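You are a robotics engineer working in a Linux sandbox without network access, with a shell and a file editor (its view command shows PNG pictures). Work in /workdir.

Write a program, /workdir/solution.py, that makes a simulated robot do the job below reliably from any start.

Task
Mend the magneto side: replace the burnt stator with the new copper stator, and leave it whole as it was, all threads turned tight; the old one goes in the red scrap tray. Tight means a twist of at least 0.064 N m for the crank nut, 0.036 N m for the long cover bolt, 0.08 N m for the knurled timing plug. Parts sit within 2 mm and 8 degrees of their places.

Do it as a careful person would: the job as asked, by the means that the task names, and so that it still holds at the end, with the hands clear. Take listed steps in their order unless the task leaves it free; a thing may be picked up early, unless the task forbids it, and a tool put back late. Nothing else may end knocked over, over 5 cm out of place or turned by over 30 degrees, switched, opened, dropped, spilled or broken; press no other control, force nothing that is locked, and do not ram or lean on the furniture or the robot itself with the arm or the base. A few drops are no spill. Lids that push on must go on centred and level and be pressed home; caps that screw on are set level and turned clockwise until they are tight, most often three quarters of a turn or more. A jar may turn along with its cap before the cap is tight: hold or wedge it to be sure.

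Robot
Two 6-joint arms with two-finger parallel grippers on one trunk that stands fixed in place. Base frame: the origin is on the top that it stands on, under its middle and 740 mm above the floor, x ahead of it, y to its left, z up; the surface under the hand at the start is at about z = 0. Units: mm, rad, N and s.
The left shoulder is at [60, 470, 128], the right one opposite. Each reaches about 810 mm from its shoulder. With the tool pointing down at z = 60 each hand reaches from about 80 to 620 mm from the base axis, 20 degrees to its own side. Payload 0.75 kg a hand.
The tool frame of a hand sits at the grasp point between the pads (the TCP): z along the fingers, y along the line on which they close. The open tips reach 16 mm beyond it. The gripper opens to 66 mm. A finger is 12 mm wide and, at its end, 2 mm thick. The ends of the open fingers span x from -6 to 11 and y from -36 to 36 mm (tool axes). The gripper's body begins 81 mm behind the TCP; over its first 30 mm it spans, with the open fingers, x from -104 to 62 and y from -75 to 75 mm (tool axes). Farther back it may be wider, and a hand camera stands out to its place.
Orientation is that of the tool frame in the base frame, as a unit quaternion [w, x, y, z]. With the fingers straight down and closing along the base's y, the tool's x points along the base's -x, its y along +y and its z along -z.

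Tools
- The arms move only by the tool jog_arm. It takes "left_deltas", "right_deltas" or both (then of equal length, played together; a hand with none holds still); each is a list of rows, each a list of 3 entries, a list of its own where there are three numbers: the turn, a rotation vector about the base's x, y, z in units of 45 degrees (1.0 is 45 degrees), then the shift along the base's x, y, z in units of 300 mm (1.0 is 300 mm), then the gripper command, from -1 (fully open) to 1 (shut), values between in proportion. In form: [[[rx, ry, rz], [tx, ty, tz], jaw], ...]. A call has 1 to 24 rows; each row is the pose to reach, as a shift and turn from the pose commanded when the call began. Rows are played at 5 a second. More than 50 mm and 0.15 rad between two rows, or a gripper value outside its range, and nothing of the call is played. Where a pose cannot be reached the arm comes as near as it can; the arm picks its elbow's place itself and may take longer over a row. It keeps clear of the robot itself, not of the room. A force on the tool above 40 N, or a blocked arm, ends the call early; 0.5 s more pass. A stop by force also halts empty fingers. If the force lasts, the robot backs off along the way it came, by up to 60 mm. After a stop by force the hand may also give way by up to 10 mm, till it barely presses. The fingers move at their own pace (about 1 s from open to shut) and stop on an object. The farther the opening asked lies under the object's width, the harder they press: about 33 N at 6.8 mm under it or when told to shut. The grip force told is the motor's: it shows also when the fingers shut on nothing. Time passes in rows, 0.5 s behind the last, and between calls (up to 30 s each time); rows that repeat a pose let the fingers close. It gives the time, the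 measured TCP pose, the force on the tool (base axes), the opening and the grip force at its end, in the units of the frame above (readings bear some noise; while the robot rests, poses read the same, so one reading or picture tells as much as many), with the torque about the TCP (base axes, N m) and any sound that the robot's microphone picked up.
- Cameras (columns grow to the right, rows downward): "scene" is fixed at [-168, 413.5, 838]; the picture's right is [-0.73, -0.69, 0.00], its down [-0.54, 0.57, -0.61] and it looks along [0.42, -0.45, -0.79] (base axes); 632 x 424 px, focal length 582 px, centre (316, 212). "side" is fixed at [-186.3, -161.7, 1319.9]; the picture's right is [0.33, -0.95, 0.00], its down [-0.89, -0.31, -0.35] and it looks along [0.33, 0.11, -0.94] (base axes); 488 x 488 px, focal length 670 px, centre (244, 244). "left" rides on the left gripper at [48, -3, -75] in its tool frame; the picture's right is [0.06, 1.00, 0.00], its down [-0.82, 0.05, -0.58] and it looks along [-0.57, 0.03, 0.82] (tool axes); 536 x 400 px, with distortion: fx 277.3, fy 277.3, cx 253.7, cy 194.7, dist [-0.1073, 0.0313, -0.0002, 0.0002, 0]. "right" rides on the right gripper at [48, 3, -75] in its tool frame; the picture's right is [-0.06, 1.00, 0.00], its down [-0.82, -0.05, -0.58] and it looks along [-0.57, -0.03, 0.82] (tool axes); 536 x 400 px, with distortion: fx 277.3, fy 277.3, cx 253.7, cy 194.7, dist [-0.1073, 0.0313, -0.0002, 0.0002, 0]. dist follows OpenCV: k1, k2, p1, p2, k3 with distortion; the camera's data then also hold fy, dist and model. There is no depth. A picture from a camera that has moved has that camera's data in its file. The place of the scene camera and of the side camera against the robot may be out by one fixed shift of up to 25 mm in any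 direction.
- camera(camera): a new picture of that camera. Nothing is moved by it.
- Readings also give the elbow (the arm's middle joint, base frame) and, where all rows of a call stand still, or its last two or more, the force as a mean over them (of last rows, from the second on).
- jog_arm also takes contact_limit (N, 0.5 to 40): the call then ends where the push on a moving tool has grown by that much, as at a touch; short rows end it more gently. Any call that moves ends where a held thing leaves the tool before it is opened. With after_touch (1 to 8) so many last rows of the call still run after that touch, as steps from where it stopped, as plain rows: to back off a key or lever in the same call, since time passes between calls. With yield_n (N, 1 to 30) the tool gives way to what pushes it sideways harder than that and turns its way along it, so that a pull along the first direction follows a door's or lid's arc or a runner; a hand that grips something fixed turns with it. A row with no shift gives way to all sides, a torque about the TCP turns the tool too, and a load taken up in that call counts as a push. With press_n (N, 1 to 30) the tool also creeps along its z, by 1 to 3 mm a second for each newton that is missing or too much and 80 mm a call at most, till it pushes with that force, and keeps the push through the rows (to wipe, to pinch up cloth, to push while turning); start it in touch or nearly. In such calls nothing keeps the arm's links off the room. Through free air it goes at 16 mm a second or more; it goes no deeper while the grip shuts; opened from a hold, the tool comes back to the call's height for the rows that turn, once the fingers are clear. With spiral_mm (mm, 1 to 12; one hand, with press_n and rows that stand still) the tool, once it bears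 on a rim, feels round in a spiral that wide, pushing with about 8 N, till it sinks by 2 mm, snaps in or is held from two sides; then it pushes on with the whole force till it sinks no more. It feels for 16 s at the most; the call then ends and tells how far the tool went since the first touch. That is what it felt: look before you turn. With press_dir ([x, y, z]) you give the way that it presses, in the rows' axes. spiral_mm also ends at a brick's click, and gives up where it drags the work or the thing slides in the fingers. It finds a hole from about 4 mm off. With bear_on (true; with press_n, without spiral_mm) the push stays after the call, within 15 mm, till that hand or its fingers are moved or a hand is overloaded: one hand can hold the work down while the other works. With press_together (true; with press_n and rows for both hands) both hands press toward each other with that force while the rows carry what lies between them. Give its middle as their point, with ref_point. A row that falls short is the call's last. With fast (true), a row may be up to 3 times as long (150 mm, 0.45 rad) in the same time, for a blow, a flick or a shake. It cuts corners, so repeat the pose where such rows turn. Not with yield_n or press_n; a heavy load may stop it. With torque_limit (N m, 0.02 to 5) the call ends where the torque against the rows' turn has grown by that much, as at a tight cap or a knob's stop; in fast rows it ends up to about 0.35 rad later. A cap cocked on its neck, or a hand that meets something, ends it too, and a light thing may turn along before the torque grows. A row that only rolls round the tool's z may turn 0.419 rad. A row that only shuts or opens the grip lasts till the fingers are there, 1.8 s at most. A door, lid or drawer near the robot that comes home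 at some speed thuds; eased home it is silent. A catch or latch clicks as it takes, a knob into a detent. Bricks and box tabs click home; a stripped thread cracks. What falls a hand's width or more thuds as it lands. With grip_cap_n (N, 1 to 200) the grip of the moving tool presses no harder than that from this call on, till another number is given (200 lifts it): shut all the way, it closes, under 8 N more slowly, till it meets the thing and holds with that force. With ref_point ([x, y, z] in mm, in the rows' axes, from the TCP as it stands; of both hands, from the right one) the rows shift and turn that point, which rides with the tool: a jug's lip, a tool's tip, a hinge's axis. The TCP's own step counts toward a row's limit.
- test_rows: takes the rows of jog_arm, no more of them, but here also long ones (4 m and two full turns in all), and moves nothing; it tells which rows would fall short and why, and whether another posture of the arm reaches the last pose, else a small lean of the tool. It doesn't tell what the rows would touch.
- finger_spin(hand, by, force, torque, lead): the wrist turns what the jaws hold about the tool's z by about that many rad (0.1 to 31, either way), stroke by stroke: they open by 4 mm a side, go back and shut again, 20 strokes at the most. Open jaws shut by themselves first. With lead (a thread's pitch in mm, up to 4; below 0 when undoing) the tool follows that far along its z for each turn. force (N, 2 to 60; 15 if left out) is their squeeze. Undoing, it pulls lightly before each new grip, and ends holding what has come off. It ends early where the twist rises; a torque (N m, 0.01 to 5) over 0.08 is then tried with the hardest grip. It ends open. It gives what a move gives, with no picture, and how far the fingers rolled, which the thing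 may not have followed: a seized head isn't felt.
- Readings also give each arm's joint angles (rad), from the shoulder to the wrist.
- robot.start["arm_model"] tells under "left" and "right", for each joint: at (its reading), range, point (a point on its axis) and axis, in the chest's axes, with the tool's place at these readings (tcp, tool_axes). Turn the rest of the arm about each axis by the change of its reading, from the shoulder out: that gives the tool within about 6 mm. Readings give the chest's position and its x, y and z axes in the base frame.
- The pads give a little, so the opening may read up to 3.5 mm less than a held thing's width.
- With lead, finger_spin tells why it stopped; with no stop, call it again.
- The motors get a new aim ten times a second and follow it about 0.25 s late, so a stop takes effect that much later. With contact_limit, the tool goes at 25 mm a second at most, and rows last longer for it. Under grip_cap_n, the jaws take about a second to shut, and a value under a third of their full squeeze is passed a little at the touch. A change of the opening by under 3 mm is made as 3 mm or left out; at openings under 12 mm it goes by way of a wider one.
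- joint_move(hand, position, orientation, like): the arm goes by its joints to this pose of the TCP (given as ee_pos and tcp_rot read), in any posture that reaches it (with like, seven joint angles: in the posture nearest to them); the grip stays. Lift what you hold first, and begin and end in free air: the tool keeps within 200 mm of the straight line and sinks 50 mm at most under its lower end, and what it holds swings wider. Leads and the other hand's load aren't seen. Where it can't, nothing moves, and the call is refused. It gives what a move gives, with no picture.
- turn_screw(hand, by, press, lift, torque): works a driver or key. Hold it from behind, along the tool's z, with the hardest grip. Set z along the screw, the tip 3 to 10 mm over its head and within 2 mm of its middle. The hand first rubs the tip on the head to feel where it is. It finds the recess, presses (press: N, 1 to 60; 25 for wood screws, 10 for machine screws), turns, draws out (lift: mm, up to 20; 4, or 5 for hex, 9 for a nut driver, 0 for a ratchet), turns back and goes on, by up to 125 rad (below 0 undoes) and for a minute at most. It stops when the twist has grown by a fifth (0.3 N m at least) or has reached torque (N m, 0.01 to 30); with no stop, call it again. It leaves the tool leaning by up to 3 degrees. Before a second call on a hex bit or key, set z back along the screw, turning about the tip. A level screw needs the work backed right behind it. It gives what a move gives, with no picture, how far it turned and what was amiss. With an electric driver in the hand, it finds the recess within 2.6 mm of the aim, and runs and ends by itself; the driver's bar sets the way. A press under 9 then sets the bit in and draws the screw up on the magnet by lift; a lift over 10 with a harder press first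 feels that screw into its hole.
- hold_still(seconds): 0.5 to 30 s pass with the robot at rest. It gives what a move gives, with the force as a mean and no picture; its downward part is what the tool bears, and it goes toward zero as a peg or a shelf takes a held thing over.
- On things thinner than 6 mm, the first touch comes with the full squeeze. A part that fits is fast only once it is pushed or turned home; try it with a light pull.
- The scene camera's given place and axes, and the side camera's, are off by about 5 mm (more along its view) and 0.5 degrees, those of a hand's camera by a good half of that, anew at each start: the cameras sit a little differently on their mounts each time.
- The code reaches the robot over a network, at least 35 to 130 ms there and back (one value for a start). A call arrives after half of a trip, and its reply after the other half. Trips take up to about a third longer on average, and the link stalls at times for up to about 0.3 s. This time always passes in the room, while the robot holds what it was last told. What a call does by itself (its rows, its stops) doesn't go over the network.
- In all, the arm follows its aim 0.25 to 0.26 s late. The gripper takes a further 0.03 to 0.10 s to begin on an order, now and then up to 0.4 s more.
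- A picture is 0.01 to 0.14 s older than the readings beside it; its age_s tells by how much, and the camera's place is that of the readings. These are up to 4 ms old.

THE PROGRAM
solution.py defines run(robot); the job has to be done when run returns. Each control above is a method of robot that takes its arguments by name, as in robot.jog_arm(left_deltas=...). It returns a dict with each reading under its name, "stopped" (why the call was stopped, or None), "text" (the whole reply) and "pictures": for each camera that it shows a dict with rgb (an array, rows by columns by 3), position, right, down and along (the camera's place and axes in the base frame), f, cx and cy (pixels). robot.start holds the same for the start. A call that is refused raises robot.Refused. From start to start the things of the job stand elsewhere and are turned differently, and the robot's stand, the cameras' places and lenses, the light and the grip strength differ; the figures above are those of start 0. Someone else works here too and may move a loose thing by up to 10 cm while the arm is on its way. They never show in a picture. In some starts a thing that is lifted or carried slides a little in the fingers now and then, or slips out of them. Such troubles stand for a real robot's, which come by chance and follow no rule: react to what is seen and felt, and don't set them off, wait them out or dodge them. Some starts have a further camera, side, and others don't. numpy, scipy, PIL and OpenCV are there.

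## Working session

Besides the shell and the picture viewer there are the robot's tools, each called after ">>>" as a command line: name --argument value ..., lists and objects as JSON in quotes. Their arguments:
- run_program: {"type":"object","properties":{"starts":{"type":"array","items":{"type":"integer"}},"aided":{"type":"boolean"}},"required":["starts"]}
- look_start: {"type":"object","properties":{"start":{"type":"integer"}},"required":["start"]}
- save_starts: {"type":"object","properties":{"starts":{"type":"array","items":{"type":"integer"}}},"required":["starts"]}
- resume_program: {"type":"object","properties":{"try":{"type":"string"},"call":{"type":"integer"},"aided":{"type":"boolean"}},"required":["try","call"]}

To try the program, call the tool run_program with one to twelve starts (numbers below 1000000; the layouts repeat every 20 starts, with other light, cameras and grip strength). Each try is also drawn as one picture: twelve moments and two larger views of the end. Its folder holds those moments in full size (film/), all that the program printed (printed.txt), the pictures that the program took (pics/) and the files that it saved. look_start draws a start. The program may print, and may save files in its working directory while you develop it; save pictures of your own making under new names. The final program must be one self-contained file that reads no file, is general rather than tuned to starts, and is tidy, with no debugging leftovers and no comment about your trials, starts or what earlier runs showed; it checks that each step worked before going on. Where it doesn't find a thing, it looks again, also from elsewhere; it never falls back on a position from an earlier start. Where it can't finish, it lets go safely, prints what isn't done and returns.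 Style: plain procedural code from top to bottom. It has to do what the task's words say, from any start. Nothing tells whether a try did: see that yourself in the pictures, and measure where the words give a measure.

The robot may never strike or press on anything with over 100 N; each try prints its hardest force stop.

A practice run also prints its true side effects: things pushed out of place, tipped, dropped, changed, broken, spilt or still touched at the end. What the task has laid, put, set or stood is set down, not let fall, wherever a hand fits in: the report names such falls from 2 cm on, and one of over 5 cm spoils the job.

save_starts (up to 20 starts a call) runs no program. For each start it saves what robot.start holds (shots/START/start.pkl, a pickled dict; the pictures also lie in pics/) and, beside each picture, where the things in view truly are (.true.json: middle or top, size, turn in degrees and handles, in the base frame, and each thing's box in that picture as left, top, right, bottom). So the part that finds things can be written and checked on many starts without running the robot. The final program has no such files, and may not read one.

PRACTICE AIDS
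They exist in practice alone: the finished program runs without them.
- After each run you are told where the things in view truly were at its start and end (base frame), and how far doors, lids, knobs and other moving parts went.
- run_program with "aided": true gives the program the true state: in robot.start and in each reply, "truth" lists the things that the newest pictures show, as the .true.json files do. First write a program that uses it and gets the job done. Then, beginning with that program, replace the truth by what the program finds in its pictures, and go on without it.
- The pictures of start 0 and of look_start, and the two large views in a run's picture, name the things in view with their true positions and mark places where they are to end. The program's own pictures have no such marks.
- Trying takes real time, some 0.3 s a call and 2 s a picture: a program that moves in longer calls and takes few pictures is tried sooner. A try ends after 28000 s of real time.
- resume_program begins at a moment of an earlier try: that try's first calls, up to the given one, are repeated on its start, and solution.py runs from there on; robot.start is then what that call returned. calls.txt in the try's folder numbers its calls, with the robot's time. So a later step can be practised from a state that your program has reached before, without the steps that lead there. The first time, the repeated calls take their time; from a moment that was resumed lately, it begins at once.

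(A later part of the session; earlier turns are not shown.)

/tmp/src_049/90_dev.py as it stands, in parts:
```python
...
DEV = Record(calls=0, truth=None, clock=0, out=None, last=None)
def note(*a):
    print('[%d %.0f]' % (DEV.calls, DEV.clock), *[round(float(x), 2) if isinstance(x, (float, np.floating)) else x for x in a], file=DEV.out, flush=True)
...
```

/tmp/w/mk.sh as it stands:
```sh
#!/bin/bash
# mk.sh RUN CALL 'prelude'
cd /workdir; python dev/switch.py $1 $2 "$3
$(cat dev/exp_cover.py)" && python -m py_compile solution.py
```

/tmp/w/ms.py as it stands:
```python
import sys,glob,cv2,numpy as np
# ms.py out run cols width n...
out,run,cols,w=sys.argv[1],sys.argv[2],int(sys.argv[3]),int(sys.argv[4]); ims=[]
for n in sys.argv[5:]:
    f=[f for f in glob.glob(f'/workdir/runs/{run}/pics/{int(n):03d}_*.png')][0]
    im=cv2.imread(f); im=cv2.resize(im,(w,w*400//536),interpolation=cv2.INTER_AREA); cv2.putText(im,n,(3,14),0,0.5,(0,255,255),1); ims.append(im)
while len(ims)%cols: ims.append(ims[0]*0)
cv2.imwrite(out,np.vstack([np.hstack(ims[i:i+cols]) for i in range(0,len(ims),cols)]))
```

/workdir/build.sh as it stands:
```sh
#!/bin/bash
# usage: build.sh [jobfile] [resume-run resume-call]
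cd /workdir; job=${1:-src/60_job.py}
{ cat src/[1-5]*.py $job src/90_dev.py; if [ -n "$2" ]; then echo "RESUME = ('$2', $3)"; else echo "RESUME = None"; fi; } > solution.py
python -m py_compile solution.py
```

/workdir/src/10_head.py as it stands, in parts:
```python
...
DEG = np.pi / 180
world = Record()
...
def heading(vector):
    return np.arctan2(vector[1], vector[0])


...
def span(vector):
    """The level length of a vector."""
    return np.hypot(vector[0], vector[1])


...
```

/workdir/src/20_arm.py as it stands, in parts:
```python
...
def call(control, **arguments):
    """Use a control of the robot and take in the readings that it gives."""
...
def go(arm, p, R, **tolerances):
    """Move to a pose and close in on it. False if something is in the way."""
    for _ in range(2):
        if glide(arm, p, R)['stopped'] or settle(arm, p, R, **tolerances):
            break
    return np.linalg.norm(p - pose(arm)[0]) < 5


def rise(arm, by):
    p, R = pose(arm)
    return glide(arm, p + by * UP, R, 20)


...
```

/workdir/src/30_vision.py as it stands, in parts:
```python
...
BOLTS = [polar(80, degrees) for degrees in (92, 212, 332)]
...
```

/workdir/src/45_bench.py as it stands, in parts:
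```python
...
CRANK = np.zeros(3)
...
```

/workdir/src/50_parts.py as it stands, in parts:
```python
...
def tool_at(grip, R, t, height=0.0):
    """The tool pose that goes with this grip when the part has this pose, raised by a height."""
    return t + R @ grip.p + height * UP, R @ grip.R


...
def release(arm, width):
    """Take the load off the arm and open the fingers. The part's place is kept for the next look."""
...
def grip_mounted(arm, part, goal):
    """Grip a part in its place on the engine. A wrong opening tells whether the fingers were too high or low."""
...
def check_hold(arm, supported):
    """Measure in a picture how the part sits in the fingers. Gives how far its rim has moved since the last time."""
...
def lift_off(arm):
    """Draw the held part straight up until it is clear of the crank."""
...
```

```bash
cd /workdir; sed -n '/SWITCH/,$p' $(ls -d runs/* | tail -1)/log.txt | grep -v " hold " | sed "s/  */ /g" | cut -c1-170 | head -46
```

```text
[644 1084] SWITCH
[652 1110] step 13.5 [-0.7 1.1 13.9] [0.1 0.1 0.1] [-3. 7. -6.] 0,1,143 -1,0,101 -0,-1,101 -1,2,102
[655 1111] step 12.0 [-0.9 -0.3 12.6] [-0.2 0. 0.2] [ 1. -2. -3.] -1,0,142 -2,-1,100 -1,-2,100 -2,1,100
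[658 1112] step 10.5 [-0.6 0.3 11.2] [-0.1 0. 0.2] [-4. 10. -8.] -1,0,141 -2,0,98 -1,-1,99 -2,1,99
[661 1114] step 9.0 [-0.5 -0.5 10.7] [-0.3 -0. 0.2] [-1. 5. -6.] -1,0,140 -1,-1,97 -0,-2,98 -1,-0,99
[664 1115] step 7.5 [-0.8 0. 8.7] [-0.2 -0. 0.2] [-2. 4. -6.] -1,0,138 -2,0,96 -1,-1,96 -2,1,97
[667 1117] step 6.0 [-0.8 -0.4 7.5] [-0.3 -0.1 0.4] [-0. -1. -4.] -1,0,137 -2,1,99 -0,0,96 -1,2,96
[670 1118] step 4.5 [-0.7 0. 7.7] [-0.2 -0.1 0.4] [-2. 8. -6.] -1,0,137 -2,1,99 -0,0,96 -1,2,97
[673 1119] step 3.0 [-0.3 -0.4 7.5] [-0.3 -0.2 0.4] [ 1. -2. 0.] -1,0,137 -2,1,98 -0,0,96 0,2,96
[676 1121] step 1.5 [-0.2 0.3 3.9] [-0.2 -0.1 0.1] [-2. 4. -6.] 0,0,132 -0,0,94 -0,0,94 0,1,94
[679 1122] step 0.0 [-0.1 0.1 2.5] [-0.2 -0.1 0.1] [-0. 1. -3.] 0,0,131 -0,0,94 -0,0,94 0,1,94
[682 1124] step -1.5 [ 0.2 -0.2 1.4] [-0.4 -0.2 0.1] [ 2. -3. 0.] 0,0,130 -0,0,94 -0,0,94 0,1,94
Traceback (most recent call last):
 File "solution.py", line 2017, in run
 exec('def steps(arm, p, R):\n for h in np.arange(13.5, -3, -1.5):\n glide(arm, p + h * UP, R)\n q, A = pose(arm); note(" step", h, np.round(q - p, 1), np.round(turn_vect
 ~~~~^^^^^^^^^^^^^^^^^^^^^^^^^^^^^^^^^^^^^^^^^^^^^^^^^^^^^^^^^^^^^^^^^^^^^^^^^^^^^^^^^^^^^^^^^^^^^^^^^^^^^^^^^^^^^^^^^^^^^^^^^^^^^^^^^^^^^^^^^^^^^^^^^^^^^^^^^^^^^^^^^^^^^
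 File "<string>", line 31, in <module>
KeyError: 'left_force'
```

```bash
cd /workdir; cat > dev/exp_cover.py <<'E'
arm, part = world.arm, world.parts.cover
def state():
    r = call('camera', camera='scene'); T = r['truth']
    if sum('bolt' in t['name'] for t in T) < 3: T = T + call('camera', camera=arm.name)['truth']
    out, tilt = {}, None
    for t in T:
        if 'domed' in t['name']: tilt = (int(t['tilt']), int(t['yaw'] + 90))
        if 'bolt' in t['name'] or 'plug' in t['name']:
            c = np.array(t['centre']) - DEV.crank
            ref = min(BOLTS, key=lambda b: span(c - b)) if 'bolt' in t['name'] else CRANK
            out[int(heading(ref) / DEG % 360)] = c - ref
    b = np.array([out[k] for k in sorted(out)])
    return Record(b=b, text=' '.join('%d,%d,%d' % tuple(np.rint(x)) for x in b) + ' t%s y%s' % (tilt or '??'), gone=any(span(x) > 15 for x in b))
def regrip():
    release(arm, 66); rise(arm, 30); part.mounted = True
    grip_mounted(arm, part, (np.eye(3), part.seat)); lift_off(arm)
for mode, offset in PLAN:
    offset = np.array([*offset, 0.0])
    try:
        ch = check_hold(arm, False)
        go(arm, *tool_at(part.grip, np.eye(3), part.seat + offset, 23), within=1.2, height_within=3.0)
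        go(arm, *tool_at(part.grip, np.eye(3), part.seat + offset, 15), within=0.6, height_within=2.5)
        p, R = tool_at(part.grip, np.eye(3), part.seat + offset, 0)
        s0 = state(); n0 = DEV.calls
        try: h = DOWN_BY[mode](arm, p, R)
        except Lost: h = 'LOST'
        s1 = state()
        note('EXP', mode, np.round(offset[:2], 1), 'ch', round(ch, 1), 'h', h if h == 'LOST' else round(h, 1), DEV.calls - n0, s0.text, '>', s1.text)
        if s1.gone: note('GONE'); break
        if h == 'LOST' or ch > 4: regrip(); continue
        lift_off(arm)
    except Lost:
        note('regrip'); regrip()
E
/tmp/w/mk.sh 057_start500 644 'def steps(arm, p, R):
    for h in np.arange(12, -4, -1.5):
        f = glide(arm, p + h * UP, R)[arm.name + "_force"]
        q, A = pose(arm)
        if h < 10: note("  s", h, np.round(q - p, 1), np.round(turn_vector(A @ R.T) / DEG, 1)[:2], round(f[2]), state().text)
        if q[2] - p[2] < 3: break
    return q[2] - p[2]
DOWN_BY=dict(steps=steps)
PLAN=[("steps",o) for o in [(1,0),(-1.5,0),(2,0),(0,1.5),(0,-1.5)]]'
```

```text
(no output)
```

>>> resume_program --try "057_start500" --call 644 --aided true

```text
start 500: the program ran to its end; ended at 1187 s after 67 calls; force stops 0; side effects: none; picture: runs/066_start500/film.png
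truly, at the start (base frame, mm): small sprocket middle [270.0, -72.0, 69.0], turned -90.0 degrees; domed magneto cover middle [244.0, 69.0, 94.0], turned -90.0 degrees; neutral switch middle [200.0, -65.0, 64.0], turned -90.0 degrees; copper stator middle [178.0, -263.0, 8.0], turned -18.0 degrees; sprocket collar middle [270.0, -72.0, 81.0], turned -90.0 degrees; long cover bolt middle [316.0, 23.0, 88.0], turned -90.0 degrees; long cover bolt middle [242.0, 140.0, 88.0], turned -90.0 degrees; long cover bolt middle [177.0, 18.0, 88.0], turned -90.0 degrees; knurled timing plug middle [245.0, 60.0, 130.0], turned -90.0 degrees; mag scrap top [314.0, 249.0, 4.0], turned -108.0 degrees; leaflet middle [530.0, -85.0, 133.0], turned -80.0 degrees; red scrap tray middle [314.0, 249.0, 11.0], turned -108.0 degrees
truly, at the end (base frame, mm): small flywheel middle [245.0, 60.0, 75.0], turned -91.0 degrees; thick washer middle [245.0, 60.0, 96.0], turned -86.0 degrees; small sprocket middle [270.0, -72.0, 69.0], turned -90.0 degrees; domed magneto cover middle [244.0, 69.0, 94.0], turned -90.0 degrees; neutral switch middle [200.0, -65.0, 64.0], turned -90.0 degrees; pick-up coil middle [303.0, 60.0, 64.0], turned -90.0 degrees; sprocket collar middle [270.0, -72.0, 81.0], turned -90.0 degrees; crank nut middle [245.0, 60.0, 103.0], turned 178.0 degrees; long cover bolt middle [316.0, 23.0, 94.0], turned -174.0 degrees; long cover bolt middle [242.0, 140.0, 93.0], turned 77.0 degrees; long cover bolt middle [177.0, 18.0, 94.0], turned 158.0 degrees; knurled timing plug middle [245.0, 61.0, 130.0], turned -88.0 degrees; burnt stator middle [312.0, 242.0, 12.0], turned -91.0 degrees; mag scrap top [314.0, 249.0, 4.0], turned -108.0 degrees; red scrap tray middle [314.0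, 249.0, 11.0], turned -108.0 degrees; leaflet middle [530.0, -85.0, 133.0], turned -80.0 degrees
CRASH ^^^^^^^^^^^^^^^^^^^^^^^^
  File "<string>", line 42, in <module>
  File "<string>", line 25, in regrip
  File "<string>", line 1459, in lift_off
  File "<string>", line 311, in glide
  File "<string>", line 285, in send
  File "<string>", line 269, in jog
<run_path>.Lost: the cover left the fingers
```

```bash
cd /workdir; sed -n '/SWITCH/,$p' $(ls -d runs/* | tail -1)/log.txt | grep -v " hold \|lifted" | sed "s/  */ /g; s/^\[[0-9 ]*\]//" | cut -c1-170 | head -56
```

```text
 SWITCH
 s 9.0 [-0.3 0. 10. ] [-0.1 -0.1] -7 1,0,139 0,0,97 1,-1,97 0,1,98 t0 y0
 s 7.5 [-0.8 -0.1 7.9] [-0.1 -0.1] -8 0,0,138 0,0,95 0,0,95 -1,1,96 t0 y0
 s 6.0 [-1. 0.5 5.8] [ 0. -0.1] -8 0,1,135 0,0,94 0,0,94 0,1,94 t0 y0
 s 4.5 [-0.4 -0.7 5.9] [-0.1 -0. ] -8 1,-1,136 0,0,94 0,0,94 0,1,94 t0 y0
 s 3.0 [-0.5 -0.1 2.7] [-0.1 -0. ] -6 1,0,132 0,0,94 0,0,94 0,1,94 t0 y0
 EXP steps [1. 0.] ch 0.6 h 2.7 13 1,0,146 0,0,104 1,-1,104 0,1,105 t0 y0 > 1,0,132 0,0,94 0,0,94 0,1,94 t0 y0
 s 9.0 [ 0.6 -0.2 11. ] [-0.2 -0.1] -4 -1,0,141 -2,0,98 -1,0,98 -1,1,99 t0 y0
 s 7.5 [0.3 0.7 8. ] [-0.1 -0. ] -2 -1,1,137 -1,0,96 -1,1,96 -1,1,95 t0 y0
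 s 6.0 [0.4 0.3 7.8] [-0.2 0. ] -7 -1,0,137 -1,0,94 -1,-1,96 0,0,96 t1 y0
 s 4.5 [-0.2 1. 4.6] [-0.1 -0.1] -9 0,0,130 0,0,93 0,0,94 0,1,94 t1 y0
 s 3.0 [0.3 0.2 5.9] [-0.2 -0.1] -5 0,-1,132 0,0,93 0,0,94 0,1,94 t0 y0
 s 1.5 [0.2 0.4 3.9] [-0.2 -0.2] 1 0,-1,130 0,0,93 0,0,94 0,1,94 t0 y0
 s 0.0 [0.3 0.3 3.8] [-0.3 -0.2] 4 0,-1,130 0,0,93 0,0,94 0,1,94 t0 y0
 s -1.5 [0.3 0.3 3.8] [-0.4 -0.2] 7 0,-1,130 0,0,93 0,0,94 0,1,94 t0 y0
 s -3.0 [0.2 0.4 3.8] [-0.6 -0.3] 9 0,-1,130 0,0,93 0,0,94 0,1,94 t0 y0
 EXP steps [-1.5 0. ] ch 2.0 h 3.8 21 -2,0,144 -2,1,101 -1,0,101 -2,2,102 t0 y0 > 0,-1,130 0,0,93 0,0,94 0,1,94 t0 y0
 STOP stopped in row 18 (left hand): the held thing left the tool; the commanded pose is now the measured one
 regrip
 sight left 15 110 0.45 [-0.3 -0.15 0. ] [0.13 0.07 0.05]
 shut cover 28.6 [ 0.82 -1.34 144.4 ] T[-1, 8, 94] y0 t0
 STOP stopped in row 7 (left hand): the held thing left the tool; the commanded pose is now the measured one
Traceback (most recent call last):
 File "<string>", line 40, in <module>
 File "<string>", line 1459, in lift_off
 File "<string>", line 311, in glide
 File "<string>", line 285, in send
 File "<string>", line 269, in jog
<run_path>.Lost: the cover left the fingers

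During handling of the above exception, another exception occurred:

Traceback (most recent call last):
 File "solution.py", line 2017, in run
 exec('def steps(arm, p, R):\n for h in np.arange(12, -4, -1.5):\n f = glide(arm, p + h * UP, R)[arm.name + "_force"]\n q, A = pose(arm)\n if h < 10: note(" s", h, np.rou
 ~~~~^^^^^^^^^^^^^^^^^^^^^^^^^^^^^^^^^^^^^^^^^^^^^^^^^^^^^^^^^^^^^^^^^^^^^^^^^^^^^^^^^^^^^^^^^^^^^^^^^^^^^^^^^^^^^^^^^^^^^^^^^^^^^^^^^^^^^^^^^^^^^^^^^^^^^^^^^^^^^^^^^^^^^
 File "<string>", line 42, in <module>
 File "<string>", line 25, in regrip
 File "<string>", line 1459, in lift_off
 File "<string>", line 311, in glide
 File "<string>", line 285, in send
 File "<string>", line 269, in jog
<run_path>.Lost: the cover left the fingers
```

```bash
cd /workdir; ./build.sh; ls runs/059_start2007/pics | grep png | tail -62 | tr '\n' ' ' | sed 's/_right.png/r/g; s/_left.png/l/g'
```

```text
696r 698r 704r 731r 733r 736r 740r 744r 749r 751r 754r 757r 762r 767r 769r 772r 776r 782r 810r 816r 819r 822r 825r 829r 857r 862r 864r 868r 871r 875r 890r 895r 897r 900r 903r 905r 911r 916r 918r 921r 924r 928r 933r 935r 938r 941r 946r 953r 955r 958r 961r 965r 970r 972r 975r 978r 980r 985r 990r 992r 996r 999r 
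```

>>> run_program --starts '[2000,2004,2007]' --aided true

```text
start 2000: the program ran to its end; ended at 1510 s after 862 calls; force stops 0; side effects: none; picture: runs/067_start2000/film.png
truly, at the start (base frame, mm): small sprocket middle [270.0, -72.0, 69.0], turned -90.0 degrees; domed magneto cover middle [244.0, 69.0, 94.0], turned -90.0 degrees; neutral switch middle [200.0, -65.0, 64.0], turned -90.0 degrees; copper stator middle [178.0, -263.0, 8.0], turned -18.0 degrees; sprocket collar middle [270.0, -72.0, 81.0], turned -90.0 degrees; long cover bolt middle [316.0, 23.0, 88.0], turned -90.0 degrees; long cover bolt middle [242.0, 140.0, 88.0], turned -90.0 degrees; long cover bolt middle [177.0, 18.0, 88.0], turned -90.0 degrees; knurled timing plug middle [245.0, 60.0, 130.0], turned -90.0 degrees; mag scrap top [314.0, 249.0, 4.0], turned -108.0 degrees; red scrap tray middle [314.0, 249.0, 11.0], turned -108.0 degrees; leaflet middle [530.0, -85.0, 133.0], turned -80.0 degrees
truly, at the end (base frame, mm): small sprocket middle [270.0, -72.0, 69.0], turned -90.0 degrees; domed magneto cover middle [244.0, 69.0, 94.0], turned -90.0 degrees; neutral switch middle [200.0, -65.0, 64.0], turned -90.0 degrees; copper stator middle [245.0, 60.0, 66.0], turned -90.0 degrees; sprocket collar middle [270.0, -72.0, 81.0], turned -90.0 degrees; long cover bolt middle [316.0, 23.0, 88.0], turned 56.0 degrees; long cover bolt middle [242.0, 140.0, 88.0], turned 102.0 degrees; long cover bolt middle [177.0, 18.0, 88.0], turned 82.0 degrees; knurled timing plug middle [245.0, 60.0, 130.0], turned -90.0 degrees; burnt stator middle [310.0, 240.0, 12.0], turned -89.0 degrees; mag scrap top [314.0, 249.0, 4.0], turned -108.0 degrees;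 red scrap tray middle [314.0, 249.0, 11.0], turned -108.0 degrees
The stator is replaced and the engine is whole again.

start 2004: the program ran to its end; ended at 1558 s after 946 calls; force stops 0; side effects: none; picture: runs/067_start2004/film.png
truly, at the start (base frame, mm): small sprocket middle [220.0, -72.0, 69.0], turned -90.0 degrees; domed magneto cover middle [194.0, 69.0, 94.0], turned -90.0 degrees; neutral switch middle [150.0, -65.0, 64.0], turned -90.0 degrees; copper stator middle [178.0, -201.0, 8.0], turned 177.0 degrees; sprocket collar middle [220.0, -72.0, 81.0], turned -90.0 degrees; long cover bolt middle [266.0, 22.0, 88.0], turned -90.0 degrees; long cover bolt middle [192.0, 140.0, 88.0], turned -90.0 degrees; long cover bolt middle [127.0, 18.0, 88.0], turned -90.0 degrees; knurled timing plug middle [195.0, 60.0, 130.0], turned -90.0 degrees; mag scrap top [188.0, 295.0, 4.0], turned -95.0 degrees; leaflet middle [489.0, 122.0, 133.0], turned -86.0 degrees; red scrap tray middle [188.0, 295.0, 11.0], turned -95.0 degrees
truly, at the end (base frame, mm): small sprocket middle [220.0, -72.0, 69.0], turned -90.0 degrees; domed magneto cover middle [194.0, 70.0, 94.0], turned -90.0 degrees; neutral switch middle [150.0, -65.0, 64.0], turned -90.0 degrees; copper stator middle [195.0, 60.0, 66.0], turned -90.0 degrees; sprocket collar middle [220.0, -72.0, 81.0], turned -90.0 degrees; long cover bolt middle [266.0, 22.0, 88.0], turned 81.0 degrees; long cover bolt middle [192.0, 140.0, 88.0], turned 53.0 degrees; long cover bolt middle [127.0, 18.0, 88.0], turned -40.0 degrees; knurled timing plug middle [195.0, 61.0, 130.0], turned -90.0 degrees; burnt stator middle [193.0, 290.0, 12.0], turned -90.0 degrees; mag scrap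 top [188.0, 295.0, 4.0], turned -95.0 degrees; red scrap tray middle [188.0, 295.0, 11.0], turned -95.0 degrees
The stator is replaced and the engine is whole again.

start 2007: the program ran to its end; ended at 1687 s after 1020 calls; force stops 0; side effects: none; picture: runs/067_start2007/film.png
truly, at the start (base frame, mm): small sprocket middle [220.0, -172.0, 69.0], turned -90.0 degrees; domed magneto cover middle [194.0, -31.0, 94.0], turned -90.0 degrees; neutral switch middle [150.0, -165.0, 64.0], turned -90.0 degrees; copper stator middle [25.0, -202.0, 8.0], turned -13.0 degrees; sprocket collar middle [220.0, -172.0, 81.0], turned -90.0 degrees; long cover bolt middle [266.0, -77.0, 88.0], turned -90.0 degrees; long cover bolt middle [192.0, 40.0, 88.0], turned -90.0 degrees; long cover bolt middle [127.0, -82.0, 88.0], turned -90.0 degrees; knurled timing plug middle [195.0, -40.0, 130.0], turned -90.0 degrees; mag scrap top [225.0, 133.0, 4.0], turned -171.0 degrees; leaflet middle [494.0, -103.0, 133.0], turned -91.0 degrees
truly, at the end (base frame, mm): small sprocket middle [220.0, -172.0, 69.0], turned -90.0 degrees; domed magneto cover middle [194.0, -32.0, 94.0], turned -90.0 degrees; neutral switch middle [150.0, -165.0, 64.0], turned -90.0 degrees; copper stator middle [195.0, -40.0, 66.0], turned -90.0 degrees; sprocket collar middle [220.0, -172.0, 81.0], turned -90.0 degrees; long cover bolt middle [266.0, -77.0, 88.0], turned 90.0 degrees; long cover bolt middle [192.0, 40.0, 88.0], turned 136.0 degrees; long cover bolt middle [127.0, -82.0, 88.0], turned 119.0 degrees; knurled timing plug middle [195.0, -40.0, 130.0], turned -90.0 degrees; burnt stator middle [224.0, 133.0, 12.0], turned -89.0 degrees; mag scrap top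 [225.0, 133.0, 4.0], turned -171.0 degrees
Trying again, because the washer left the fingers.
The stator is replaced and the engine is whole again.
```

```bash
cd /workdir; cat runs/059_start2007/printed.txt; python /tmp/w/ms.py /tmp/w/a.png 059_start2007 4 400 696 704 731 740 744 751 757 762 772 782 810 819
```

```text
Stopped because the washer could not be moved. Not done: refit the washer; refit and tighten the crank nut; refit the cover; tighten the cover bolts; tighten the timing plug
```

View /tmp/w/a.png

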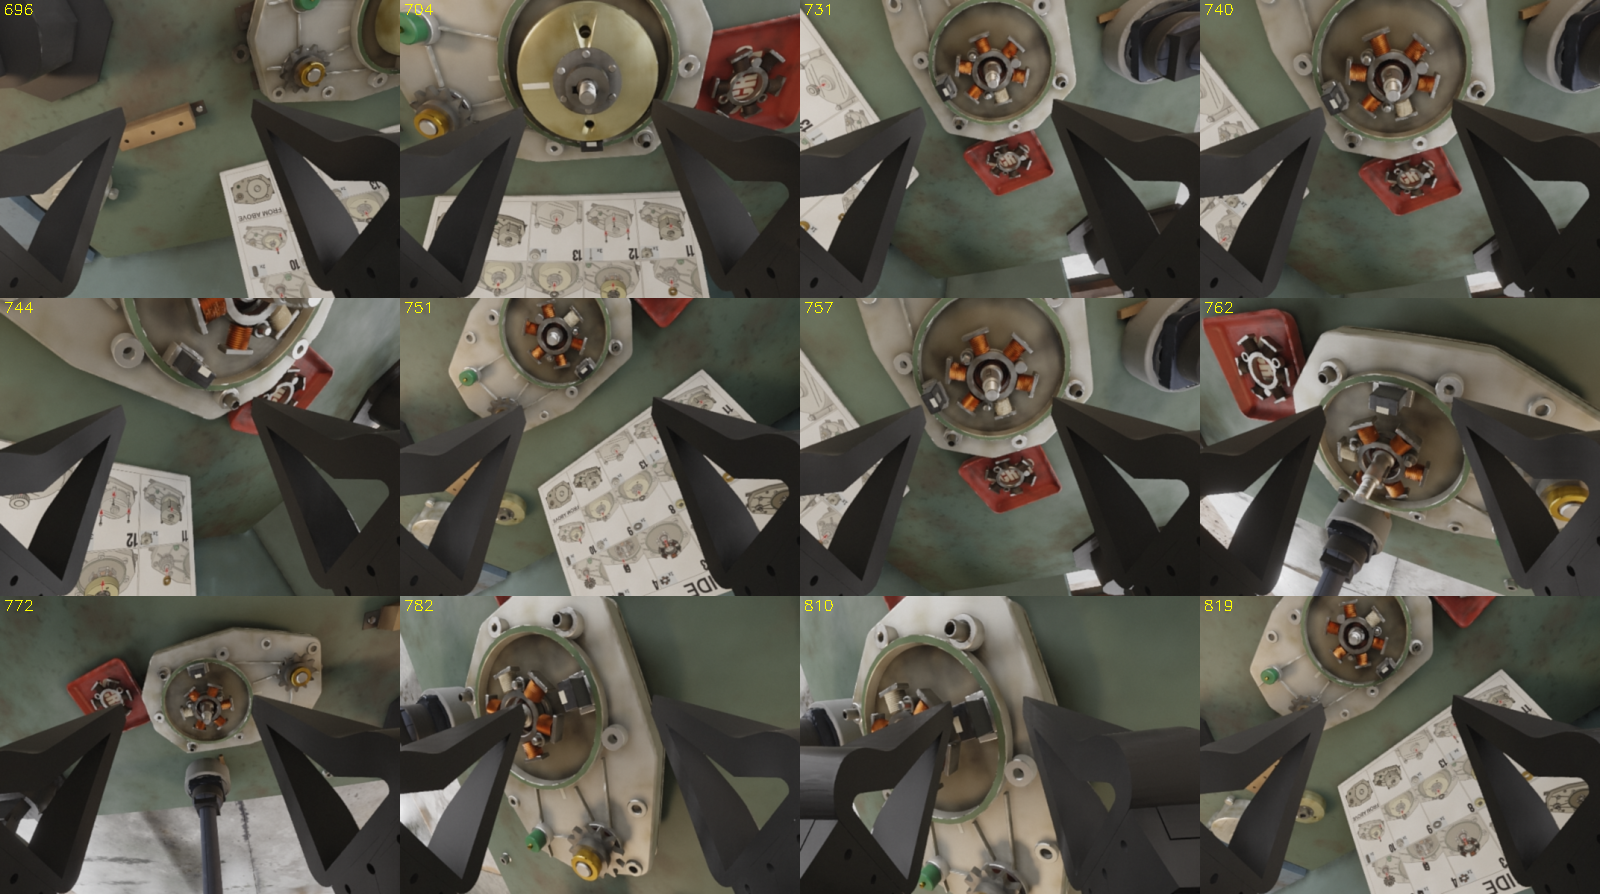

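```bash
cd /workdir; ls; ls src dev; wc -l src/*; cat src/10_head.py src/20_arm.py
```

```text
__pycache__
build.sh
dev
final.sh
pics
runs
shots
solution.py
src
start0
dev:
a16.py
base0.py
cal0.pkl
cal0.py
drop_hook.py
ed.py
exp_cover.py
fitcase.py
fitcase2.py
fitfinger.py
job_cal.py
job_cov.py
job_cover.py
job_drop.py
lib1.py
models.py
mont.py
off.py
plot.py
rd.py
reg1.pkl
reg2.pkl
sfm.py
sh.py
switch.py
trace.py
vis0.py

src:
10_head.py
20_arm.py
30_vision.py
40_calib.py
45_bench.py
50_parts.py
55_threads.py
60_job.py
90_dev.py
   91 src/10_head.py
  311 src/20_arm.py
  368 src/30_vision.py
  152 src/40_calib.py
  162 src/45_bench.py
  504 src/50_parts.py
  110 src/55_threads.py
  255 src/60_job.py
   48 src/90_dev.py
 2001 total
"""Replace the burnt stator on the magneto side of the engine.

Each arm is first calibrated against the engine with its hand camera. Then the bolts, cover, nut,
washer and flywheel come off and are parked on free bench, the stators are swapped, and all goes
back in reverse order, with the twist of every thread measured.

Places are in the engine's frame: the origin is on the crank axis at the height of the bench, z is
up and the sprocket lies toward -y. Lengths are in mm; angles are in rad unless said otherwise.
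"""
from itertools import permutations, product
from types import SimpleNamespace as Record

import cv2
import numpy as np

UP = np.array([0.0, 0.0, 1.0])
FLAT = np.array([1.0, 1.0, 0.0])
DOWN = np.diag([-1.0, 1.0, -1.0])
DEG = np.pi / 180

world = Record()


class Stuck(Exception):
    """The job cannot be carried on."""


class Lost(Exception):
    """A part is no longer where it was thought to be, and has to be picked up anew."""


# ---------------------------------------------------------------- geometry

def turn(vector):
    """The rotation matrix of a rotation vector."""
    return cv2.Rodrigues(np.array(vector, float))[0]


def quaternion(R):
    """The unit quaternion [w, x, y, z] of a rotation matrix."""
    skew = [R[2, 1] - R[1, 2], R[0, 2] - R[2, 0], R[1, 0] - R[0, 1]]
    table = np.empty((4, 4))
    table[0, 0] = 1 + np.trace(R)
    table[0, 1:] = table[1:, 0] = skew
    table[1:, 1:] = R + R.T + (1 - np.trace(R)) * np.eye(3)
    row = table[np.argmax(np.diag(table))]
    return row / np.linalg.norm(row) * (1 if row[0] >= 0 else -1)


def turn_vector(R):
    """The rotation vector of a rotation matrix."""
    w, *axis = quaternion(R)
    size = np.linalg.norm(axis)
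    return np.array(axis) * 2 * np.arctan2(size, w) / max(size, 1e-12)


def from_quaternion(wxyz):
    size = np.linalg.norm(wxyz[1:])
    return turn(np.array(wxyz[1:]) * 2 * np.arctan2(size, wxyz[0]) / max(size, 1e-12))


def nearest_rotation(matrix):
    u, _, vt = np.linalg.svd(matrix)
    return u @ vt


def spin(angle):
    return turn(angle * UP)


def heading(vector):
    return np.arctan2(vector[1], vector[0])


def wrap(angle, period=2 * np.pi):
    return (angle + period / 2) % period - period / 2


def polar(radius, degrees, z=0.0):
    return np.array([radius * np.cos(degrees * DEG), radius * np.sin(degrees * DEG), z])


def span(vector):
    """The level length of a vector."""
    return np.hypot(vector[0], vector[1])


def ramp(value, low, high):
    return np.clip((value - low) / (high - low), 0, 1)


# ---------------------------------------------------------------- arm model

JOINTS = [0, 1, 3, 4, 5, 6]
ROLL_END = 2.7
POLE_RADIUS = 24
# Calibration: joint offsets, camera shift, camera turn, give under gravity, shift of the arm.
OFFSETS, LENS_SHIFT, LENS_TURN, GIVE, SHIFT = (slice(a, b) for a, b in ((0, 6), (6, 9), (9, 12), (12, 15), (15, 18)))
CALIBRATION_SPREAD = np.array([.02, .015, .015, .05, .05, .05] + [3] * 3 + [.005] * 3 + [.015] * 3 + [30, 30, 3])


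def make_arm(start, name):
    """All that is kept about one arm, beginning with its nominal model in the base frame."""
    model, picture = start['arm_model'][name], start['pictures'][name]
    chest, middle = nearest_rotation(np.array(start['chest axes']).T), np.array(start['chest position'])
    axes = np.array(model['axis'])[JOINTS] @ chest.T
    tool = from_quaternion(start[name + '_tcp_rot'])
    lens_R, lens_t = camera_place(picture)
    return Record(name=name, side=1 if name == 'left' else -1, zero=np.array(model['at'])[JOINTS],
                  points=np.array(model['point'])[JOINTS] @ chest.T + middle,
                  axes=axes / np.linalg.norm(axes, axis=1)[:, None],
                  tcp=chest @ model['tcp'] + middle, tool=chest @ nearest_rotation(np.array(model['tool_axes']).T),
                  lens_R=tool.T @ lens_R, lens_t=(lens_t - start[name + '_ee_pos']) @ tool,
                  calibration=np.zeros(18), expected=np.zeros(18), spread=CALIBRATION_SPREAD.copy(), views=[],
                  jaw=-1.0, load=0.0, held=None, parked=False)


def forward(arm, q):
    """The nominal TCP, tool axes and Jacobian in the base frame."""
    R, t, axes, points = np.eye(3), np.zeros(3), [], []
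    for axis, point, angle in zip(arm.axes, arm.points, q - arm.zero):
        axes.append(R @ axis)
        points.append(R @ point + t)
        R = R @ turn(axis * angle)
        t = points[-1] - R @ point
    p, axes = R @ arm.tcp + t, np.array(axes)
    return p, R @ arm.tool, np.vstack([np.cross(axes, p - np.array(points)).T, axes.T])


def weight_levers(arm, q):
    """How strongly the hand's weight turns each joint; about 1 at the shoulder of a stretched arm."""
    _, R, J = forward(arm, q)
    return (J[2] + np.cross(J[3:].T, -130 * R[:, 2])[:, 2]) / 500


def joint_errors(arm, q, calibration):
    at_shoulder, at_elbow, at_wrist = calibration[GIVE]
    return calibration[OFFSETS] + weight_levers(arm, q) * [0, at_shoulder, at_elbow, at_wrist, at_wrist, 0]


def pose(arm, q=None, calibration=None):
    """Where the tool truly is at these readings."""
    q = arm.q if q is None else q
    calibration = arm.calibration if calibration is None else calibration
    p, R, _ = forward(arm, q + joint_errors(arm, q, calibration))
    return (p - world.origin) @ world.axes - calibration[SHIFT], world.axes.T @ R


def lens_pose(arm, q, calibration):
    p, R = pose(arm, q, calibration)
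    return R @ turn(calibration[LENS_TURN]) @ arm.lens_R, p + R @ (arm.lens_t + calibration[LENS_SHIFT])


def readings_for(arm, p, R, near=None):
    """The joint readings at which the tool truly has this pose."""
    p, R = world.axes @ (p + arm.calibration[SHIFT]) + world.origin, world.axes @ R
    q = (arm.q if near is None else near) + arm.calibration[OFFSETS]
    scale = np.array([1 / 300] * 3 + [1] * 3)
    for _ in range(60):
        at, axes, J = forward(arm, q)
        miss, J = np.r_[p - at, turn_vector(R @ axes.T)] * scale, J * scale[:, None]
        if np.abs(miss).max() < 1e-6:
            break
        step = np.linalg.solve(J.T @ J + 1e-6 * np.eye(6), J.T @ miss)
        q = q + step * min(1, 0.3 / np.abs(step).max())
    else:
        raise Stuck(f'the {arm.name} arm cannot reach a place that it needs')
    q = q - joint_errors(arm, q - arm.calibration[OFFSETS], arm.calibration)
    return np.r_[q[:5], wrap(q[5])]


def shoulder(arm):
    return ((arm.points[0] - world.origin) @ world.axes - arm.calibration[SHIFT]) * FLAT


def pole():
    """The foot of the trunk's pole."""
    shifts = [arm.calibration[SHIFT] for arm in world.arms if arm.views] or [np.zeros(3)]
    return (-world.origin @ world.axes - np.mean(shifts, 0)) * FLAT


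def reach(arm, p):
    return span(p - shoulder(arm))


def nearest_arm(p):
    return min(world.arms, key=lambda arm: reach(arm, p))


def upright(arm, p, angle=0.0):
    """Tool axes that point straight down at p with the last joint at about this angle."""
    return spin(heading(p - shoulder(arm)) + arm.side * (angle - arm.calibration[5])) @ DOWN


def stretch(arm, p, R):
    """The distance from the shoulder to the wrist, which is about 604 mm with the elbow straight."""
    return np.linalg.norm(p - 196 * R[:, 2] - shoulder(arm) - 128 * UP)


def body_corners(p, R):
    """The outermost points of the gripper's rails, camera and rear box."""
    rows = ((-104, 22), (-70, 22), (-32, 76), (32, 76), (64, 20))
    return np.array([[x, y, -110] for x, half in rows for y in (-half, 0, half)]) @ R.T + p


def finger_corners(p, R, opening):
    """Points on the outer edges of the fingers, which widen toward their roots."""
    return np.array([[x, way * (opening / 2 + 2 + 0.435 * up), 16 - up] for way in (-1, 1)
                     for up in (0, 10, 25, 42, 60, 80) for x in (-2 - 0.35 * up, 8 + 0.2 * up)]) @ R.T + p


def clears_pole(p, R):
    return span((body_corners(p, R) - pole()).T).min() > POLE_RADIUS + 14


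# ---------------------------------------------------------------- arm control

def call(control, **arguments):
    """Use a control of the robot and take in the readings that it gives."""
    reply = getattr(world.robot, control)(**arguments)
    if 'left_ee_pos' in reply:
        take_readings(reply)
    world.snapped |= 'snap' in reply['text']
    return reply


def take_readings(reply):
    """The joint angles read coarsely, so the finer tool pose is used to refine them."""
    trust = np.array([12.0] * 3 + [1000.0] * 3)
    for arm in world.arms:
        q = np.array(reply[arm.name + '_joint angles'])[JOINTS]
        p, R, J = forward(arm, q)
        read = from_quaternion(reply[arm.name + '_tcp_rot'])
        miss, J = np.r_[reply[arm.name + '_ee_pos'] - p, turn_vector(read @ R.T)] * trust, J * trust[:, None]
        arm.q = q + np.linalg.solve(J.T @ J + 2500 ** 2 * np.eye(6), J.T @ miss)
        arm.width = reply[arm.name + '_grip_width']


def play(arm, q):
    """How far a command must lead each joint to move it down and up, and how far the joint sags."""
    levers = weight_levers(arm, q)
    out = -levers[1]
    sag = np.array([0, 15 * out, 8, 0, 0, 0]) / 1000 - levers * arm.load / 300 * [0, 1, 1, 1, 1, 0]
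    return np.array([2, 18 * out, 8, 0, 1, 0]) / 1000, np.array([2, 11 * out, 7, 0, 1, 0]) / 1000, sag


def swing(arm, q):
    """Go to these readings by the joints. This also makes the commanded pose known again."""
    aim = q - play(arm, q)[2]
    p, R, _ = forward(arm, aim)
    call('joint_move', hand=arm.name, position=p.tolist(), orientation=quaternion(R).tolist(),
         like=np.insert(aim, 2, 0).tolist())
    arm.aim, arm.parked = aim, False


def jog(arm, steps, end, **options):
    """Play (turn, shift) steps that end at the joint command `end`. After a stop, relax in place."""
    rows = [[(w / (np.pi / 4)).tolist(), (shift / 300).tolist(), arm.jaw] for w, shift in steps]
    reply = call('jog_arm', **{arm.name + '_deltas': rows}, **options)
    arm.aim, arm.parked = end, False
    if 'out of reach' in reply['text']:
        reply = {**reply, 'stopped': 'out of reach'}
    if reply['stopped']:
        arm.aim = arm.q
        try:
            swing(arm, arm.q)
        except world.robot.Refused:
            pass
    if arm.held and arm.width < arm.held.widths[0] - 1.5:
        raise Lost(f'the {arm.held.name} left the fingers')
    return reply


def send(arm, aims, **options):
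    """Command the joints through these aims, in rows of an allowed length."""
    path, last = [], arm.aim
    for aim in aims:
        (p0, R0, _), (p1, R1, _) = forward(arm, last), forward(arm, aim)
        count = int(max(np.linalg.norm(p1 - p0) / 46, np.linalg.norm(turn_vector(R1 @ R0.T)) / 0.14)) + 1
        path += [last + (aim - last) * (i + 1) / count for i in range(count)]
        last = aim
    for first in range(0, len(path), 20):
        p0, R0, _ = forward(arm, arm.aim)
        part = path[first:first + 20]
        steps = [(turn_vector(R @ R0.T), p - p0) for p, R, _ in (forward(arm, aim) for aim in part)]
        reply = jog(arm, steps, part[-1], **options)
        if reply['stopped']:
            break
    return reply


def glide(arm, p, R, step=35.0):
    """Move straight to a pose, but round the pole. The commands lead each joint by its friction."""
    p0, R0 = pose(arm)
    tilt, rolled = np.cross(R0[:, 2], R[:, 2]), readings_for(arm, p, R)[5] - arm.q[5]
    tilt /= np.sinc(np.arccos(min(R0[:, 2] @ R[:, 2], 1)) / np.pi)
    count = int(max(np.linalg.norm(p - p0), 300 * np.linalg.norm(tilt), 300 * abs(rolled)) / step) + 1
    at = q = arm.q
    lead, aims = arm.aim - at + play(arm, at)[2], []
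    for share in np.arange(1, count + 1) / count:
        point = p0 + (p - p0) * share
        for swerve in range(0, 60, 10):
            q = readings_for(arm, point + polar(swerve, heading(point - pole()) / DEG), turn(tilt * share) @ R0, q)
            q[5] = arm.q[5] + rolled * share
            if share == 1 or span(p - p0) < 50 or clears_pole(*pose(arm, q)):
                break
        down, up, sag = play(arm, q)
        moves = np.abs(q - at) > 0.001
        lead = np.where(moves, np.where(q > at, up, -down), lead / 2)
        at = np.where(moves, q, at)
        aims.append(at + lead - sag)
    return send(arm, aims + [aims[-1], at + lead / 2 - sag])


def settle(arm, p, R, within=0.7, height_within=1.0):
    """Close in on a pose, as far as may be by the free-running wrist. False if it is worth another go."""
    more, last, bias = np.zeros(6), np.zeros(6), np.zeros(6)
    to_base = np.kron(np.eye(2), world.axes)
    for _ in range(12):
        q, (p0, R0) = arm.q, pose(arm)
        miss = to_base @ np.r_[p - p0, turn_vector(R @ R0.T)]
        if span(miss) < within and abs(miss[2]) < height_within and np.linalg.norm(miss[3:]) < 0.75 * DEG:
            return True
        wanted, J = readings_for(arm, p, R) - q, forward(arm, q)[2]
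        moves = (np.arange(6) == 0) & (np.abs(wanted) > 0.0015)
        weights = np.array([1, 1, 0, 70, 70, 70])
        rest = miss - J @ (wanted * moves)
        trim = np.linalg.lstsq(J[:, 3:] * weights[:, None], rest * weights, rcond=None)[0]
        rest = rest - J[:, 3:] @ trim
        if abs(rest[2]) > 0.9 * height_within or np.linalg.norm(rest[3:]) > 0.5 * DEG:
            moves[1:3], trim = np.abs(wanted[1:3]) > 0.001, wanted[3:]
        down, up, sag = play(arm, q)
        more = np.where(moves & (wanted * last > 0), more + 0.002 * (np.abs(wanted) > 0.6 * np.abs(last)), 0)
        last = wanted * moves
        friction = np.maximum(np.where(wanted > 0, up, down) - [.0005, .003, .003, 0, 0, 0], 0)
        lead = np.sign(last) * (friction + more * [0.5, 1, 1, 0, 0, 0])
        goal = q + 0.6 * last + np.r_[0, 0, 0, trim]
        if send(arm, [goal - sag + bias + lead] * 2 + [goal - sag + bias + 0.4 * lead] * 2)['stopped']:
            return True
        bias[3:] = np.clip(bias[3:] + 0.25 * np.clip(goal - arm.q, -0.008, 0.008)[3:], -0.006, 0.006)
    return span(p - pose(arm)[0]) < 1.5 * within


def go(arm, p, R, **tolerances):
    """Move to a pose and close in on it. False if something is in the way."""
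    for _ in range(2):
        if glide(arm, p, R)['stopped'] or settle(arm, p, R, **tolerances):
            break
    return np.linalg.norm(p - pose(arm)[0]) < 5


def rise(arm, by):
    p, R = pose(arm)
    return glide(arm, p + by * UP, R, 20)


def lower(arm, p, R, depth):
    """Step down until something bears the tool, at most this far below p. Gives the height above p."""
    rates = np.linalg.solve(forward(arm, arm.q)[2], np.r_[UP, 0, 0, 0])
    step = np.clip(0.01 / np.abs(rates[1:3]).max(), 2, 4)
    for z in np.arange(pose(arm)[0][2] - step, p[2] - depth - step, -step):
        reply = glide(arm, p * FLAT + z * UP, R)
        if reply['stopped'] or pose(arm)[0][2] > z + step * (0.5 if reply[arm.name + '_force'][2] > 12 else 1):
            break
    return pose(arm)[0][2] - p[2]


def plunge(arm, p, R):
    """Go down to a pose in one brisk stroke. Gives the height above it at which the tool ends."""
    deep, end = (readings_for(arm, p - depth * UP, R) for depth in (7, 2))
    down, up, sag = play(arm, end)
    lead = np.where(end > arm.q, up, -down) * (np.abs(end - arm.q) > 0.001)
    send(arm, [deep + lead - sag, end + lead - sag, end + lead - sag, end + lead / 2 - sag])
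    return pose(arm)[0][2] - p[2]


def press(arm, q, newtons):
    """Lean on the joints from these readings, so that the tool pushes down with about this force."""
    aim = q - play(arm, q)[2] - forward(arm, q)[2][2] * newtons / 150e3
    return send(arm, [arm.aim + (aim - arm.aim) * share for share in (0.3, 0.6, 1, 1, 1)])


def roll(arm, angle, pace=0.4, **options):
    """Turn only the last joint, to this angle."""
    change = angle - arm.aim[5]
    count = int(abs(change) / pace) + 1
    axis, start = forward(arm, arm.aim)[2][3:, 5], arm.aim
    for first in range(0, count, 24):
        rows = range(1, min(24, count - first) + 1)
        steps = [(axis * change * row / count, np.zeros(3)) for row in rows]
        reply = jog(arm, steps, np.r_[start[:5], start[5] + change * (first + rows[-1]) / count], **options)
        if reply['stopped']:
            break
    return reply


def jaws(arm, width, **options):
    """Open the fingers to this width; 0 shuts them."""
    arm.jaw = float(np.clip(1 - width / 33, -1, 1))
    return jog(arm, [(np.zeros(3), np.zeros(3))], arm.aim, **options)
```

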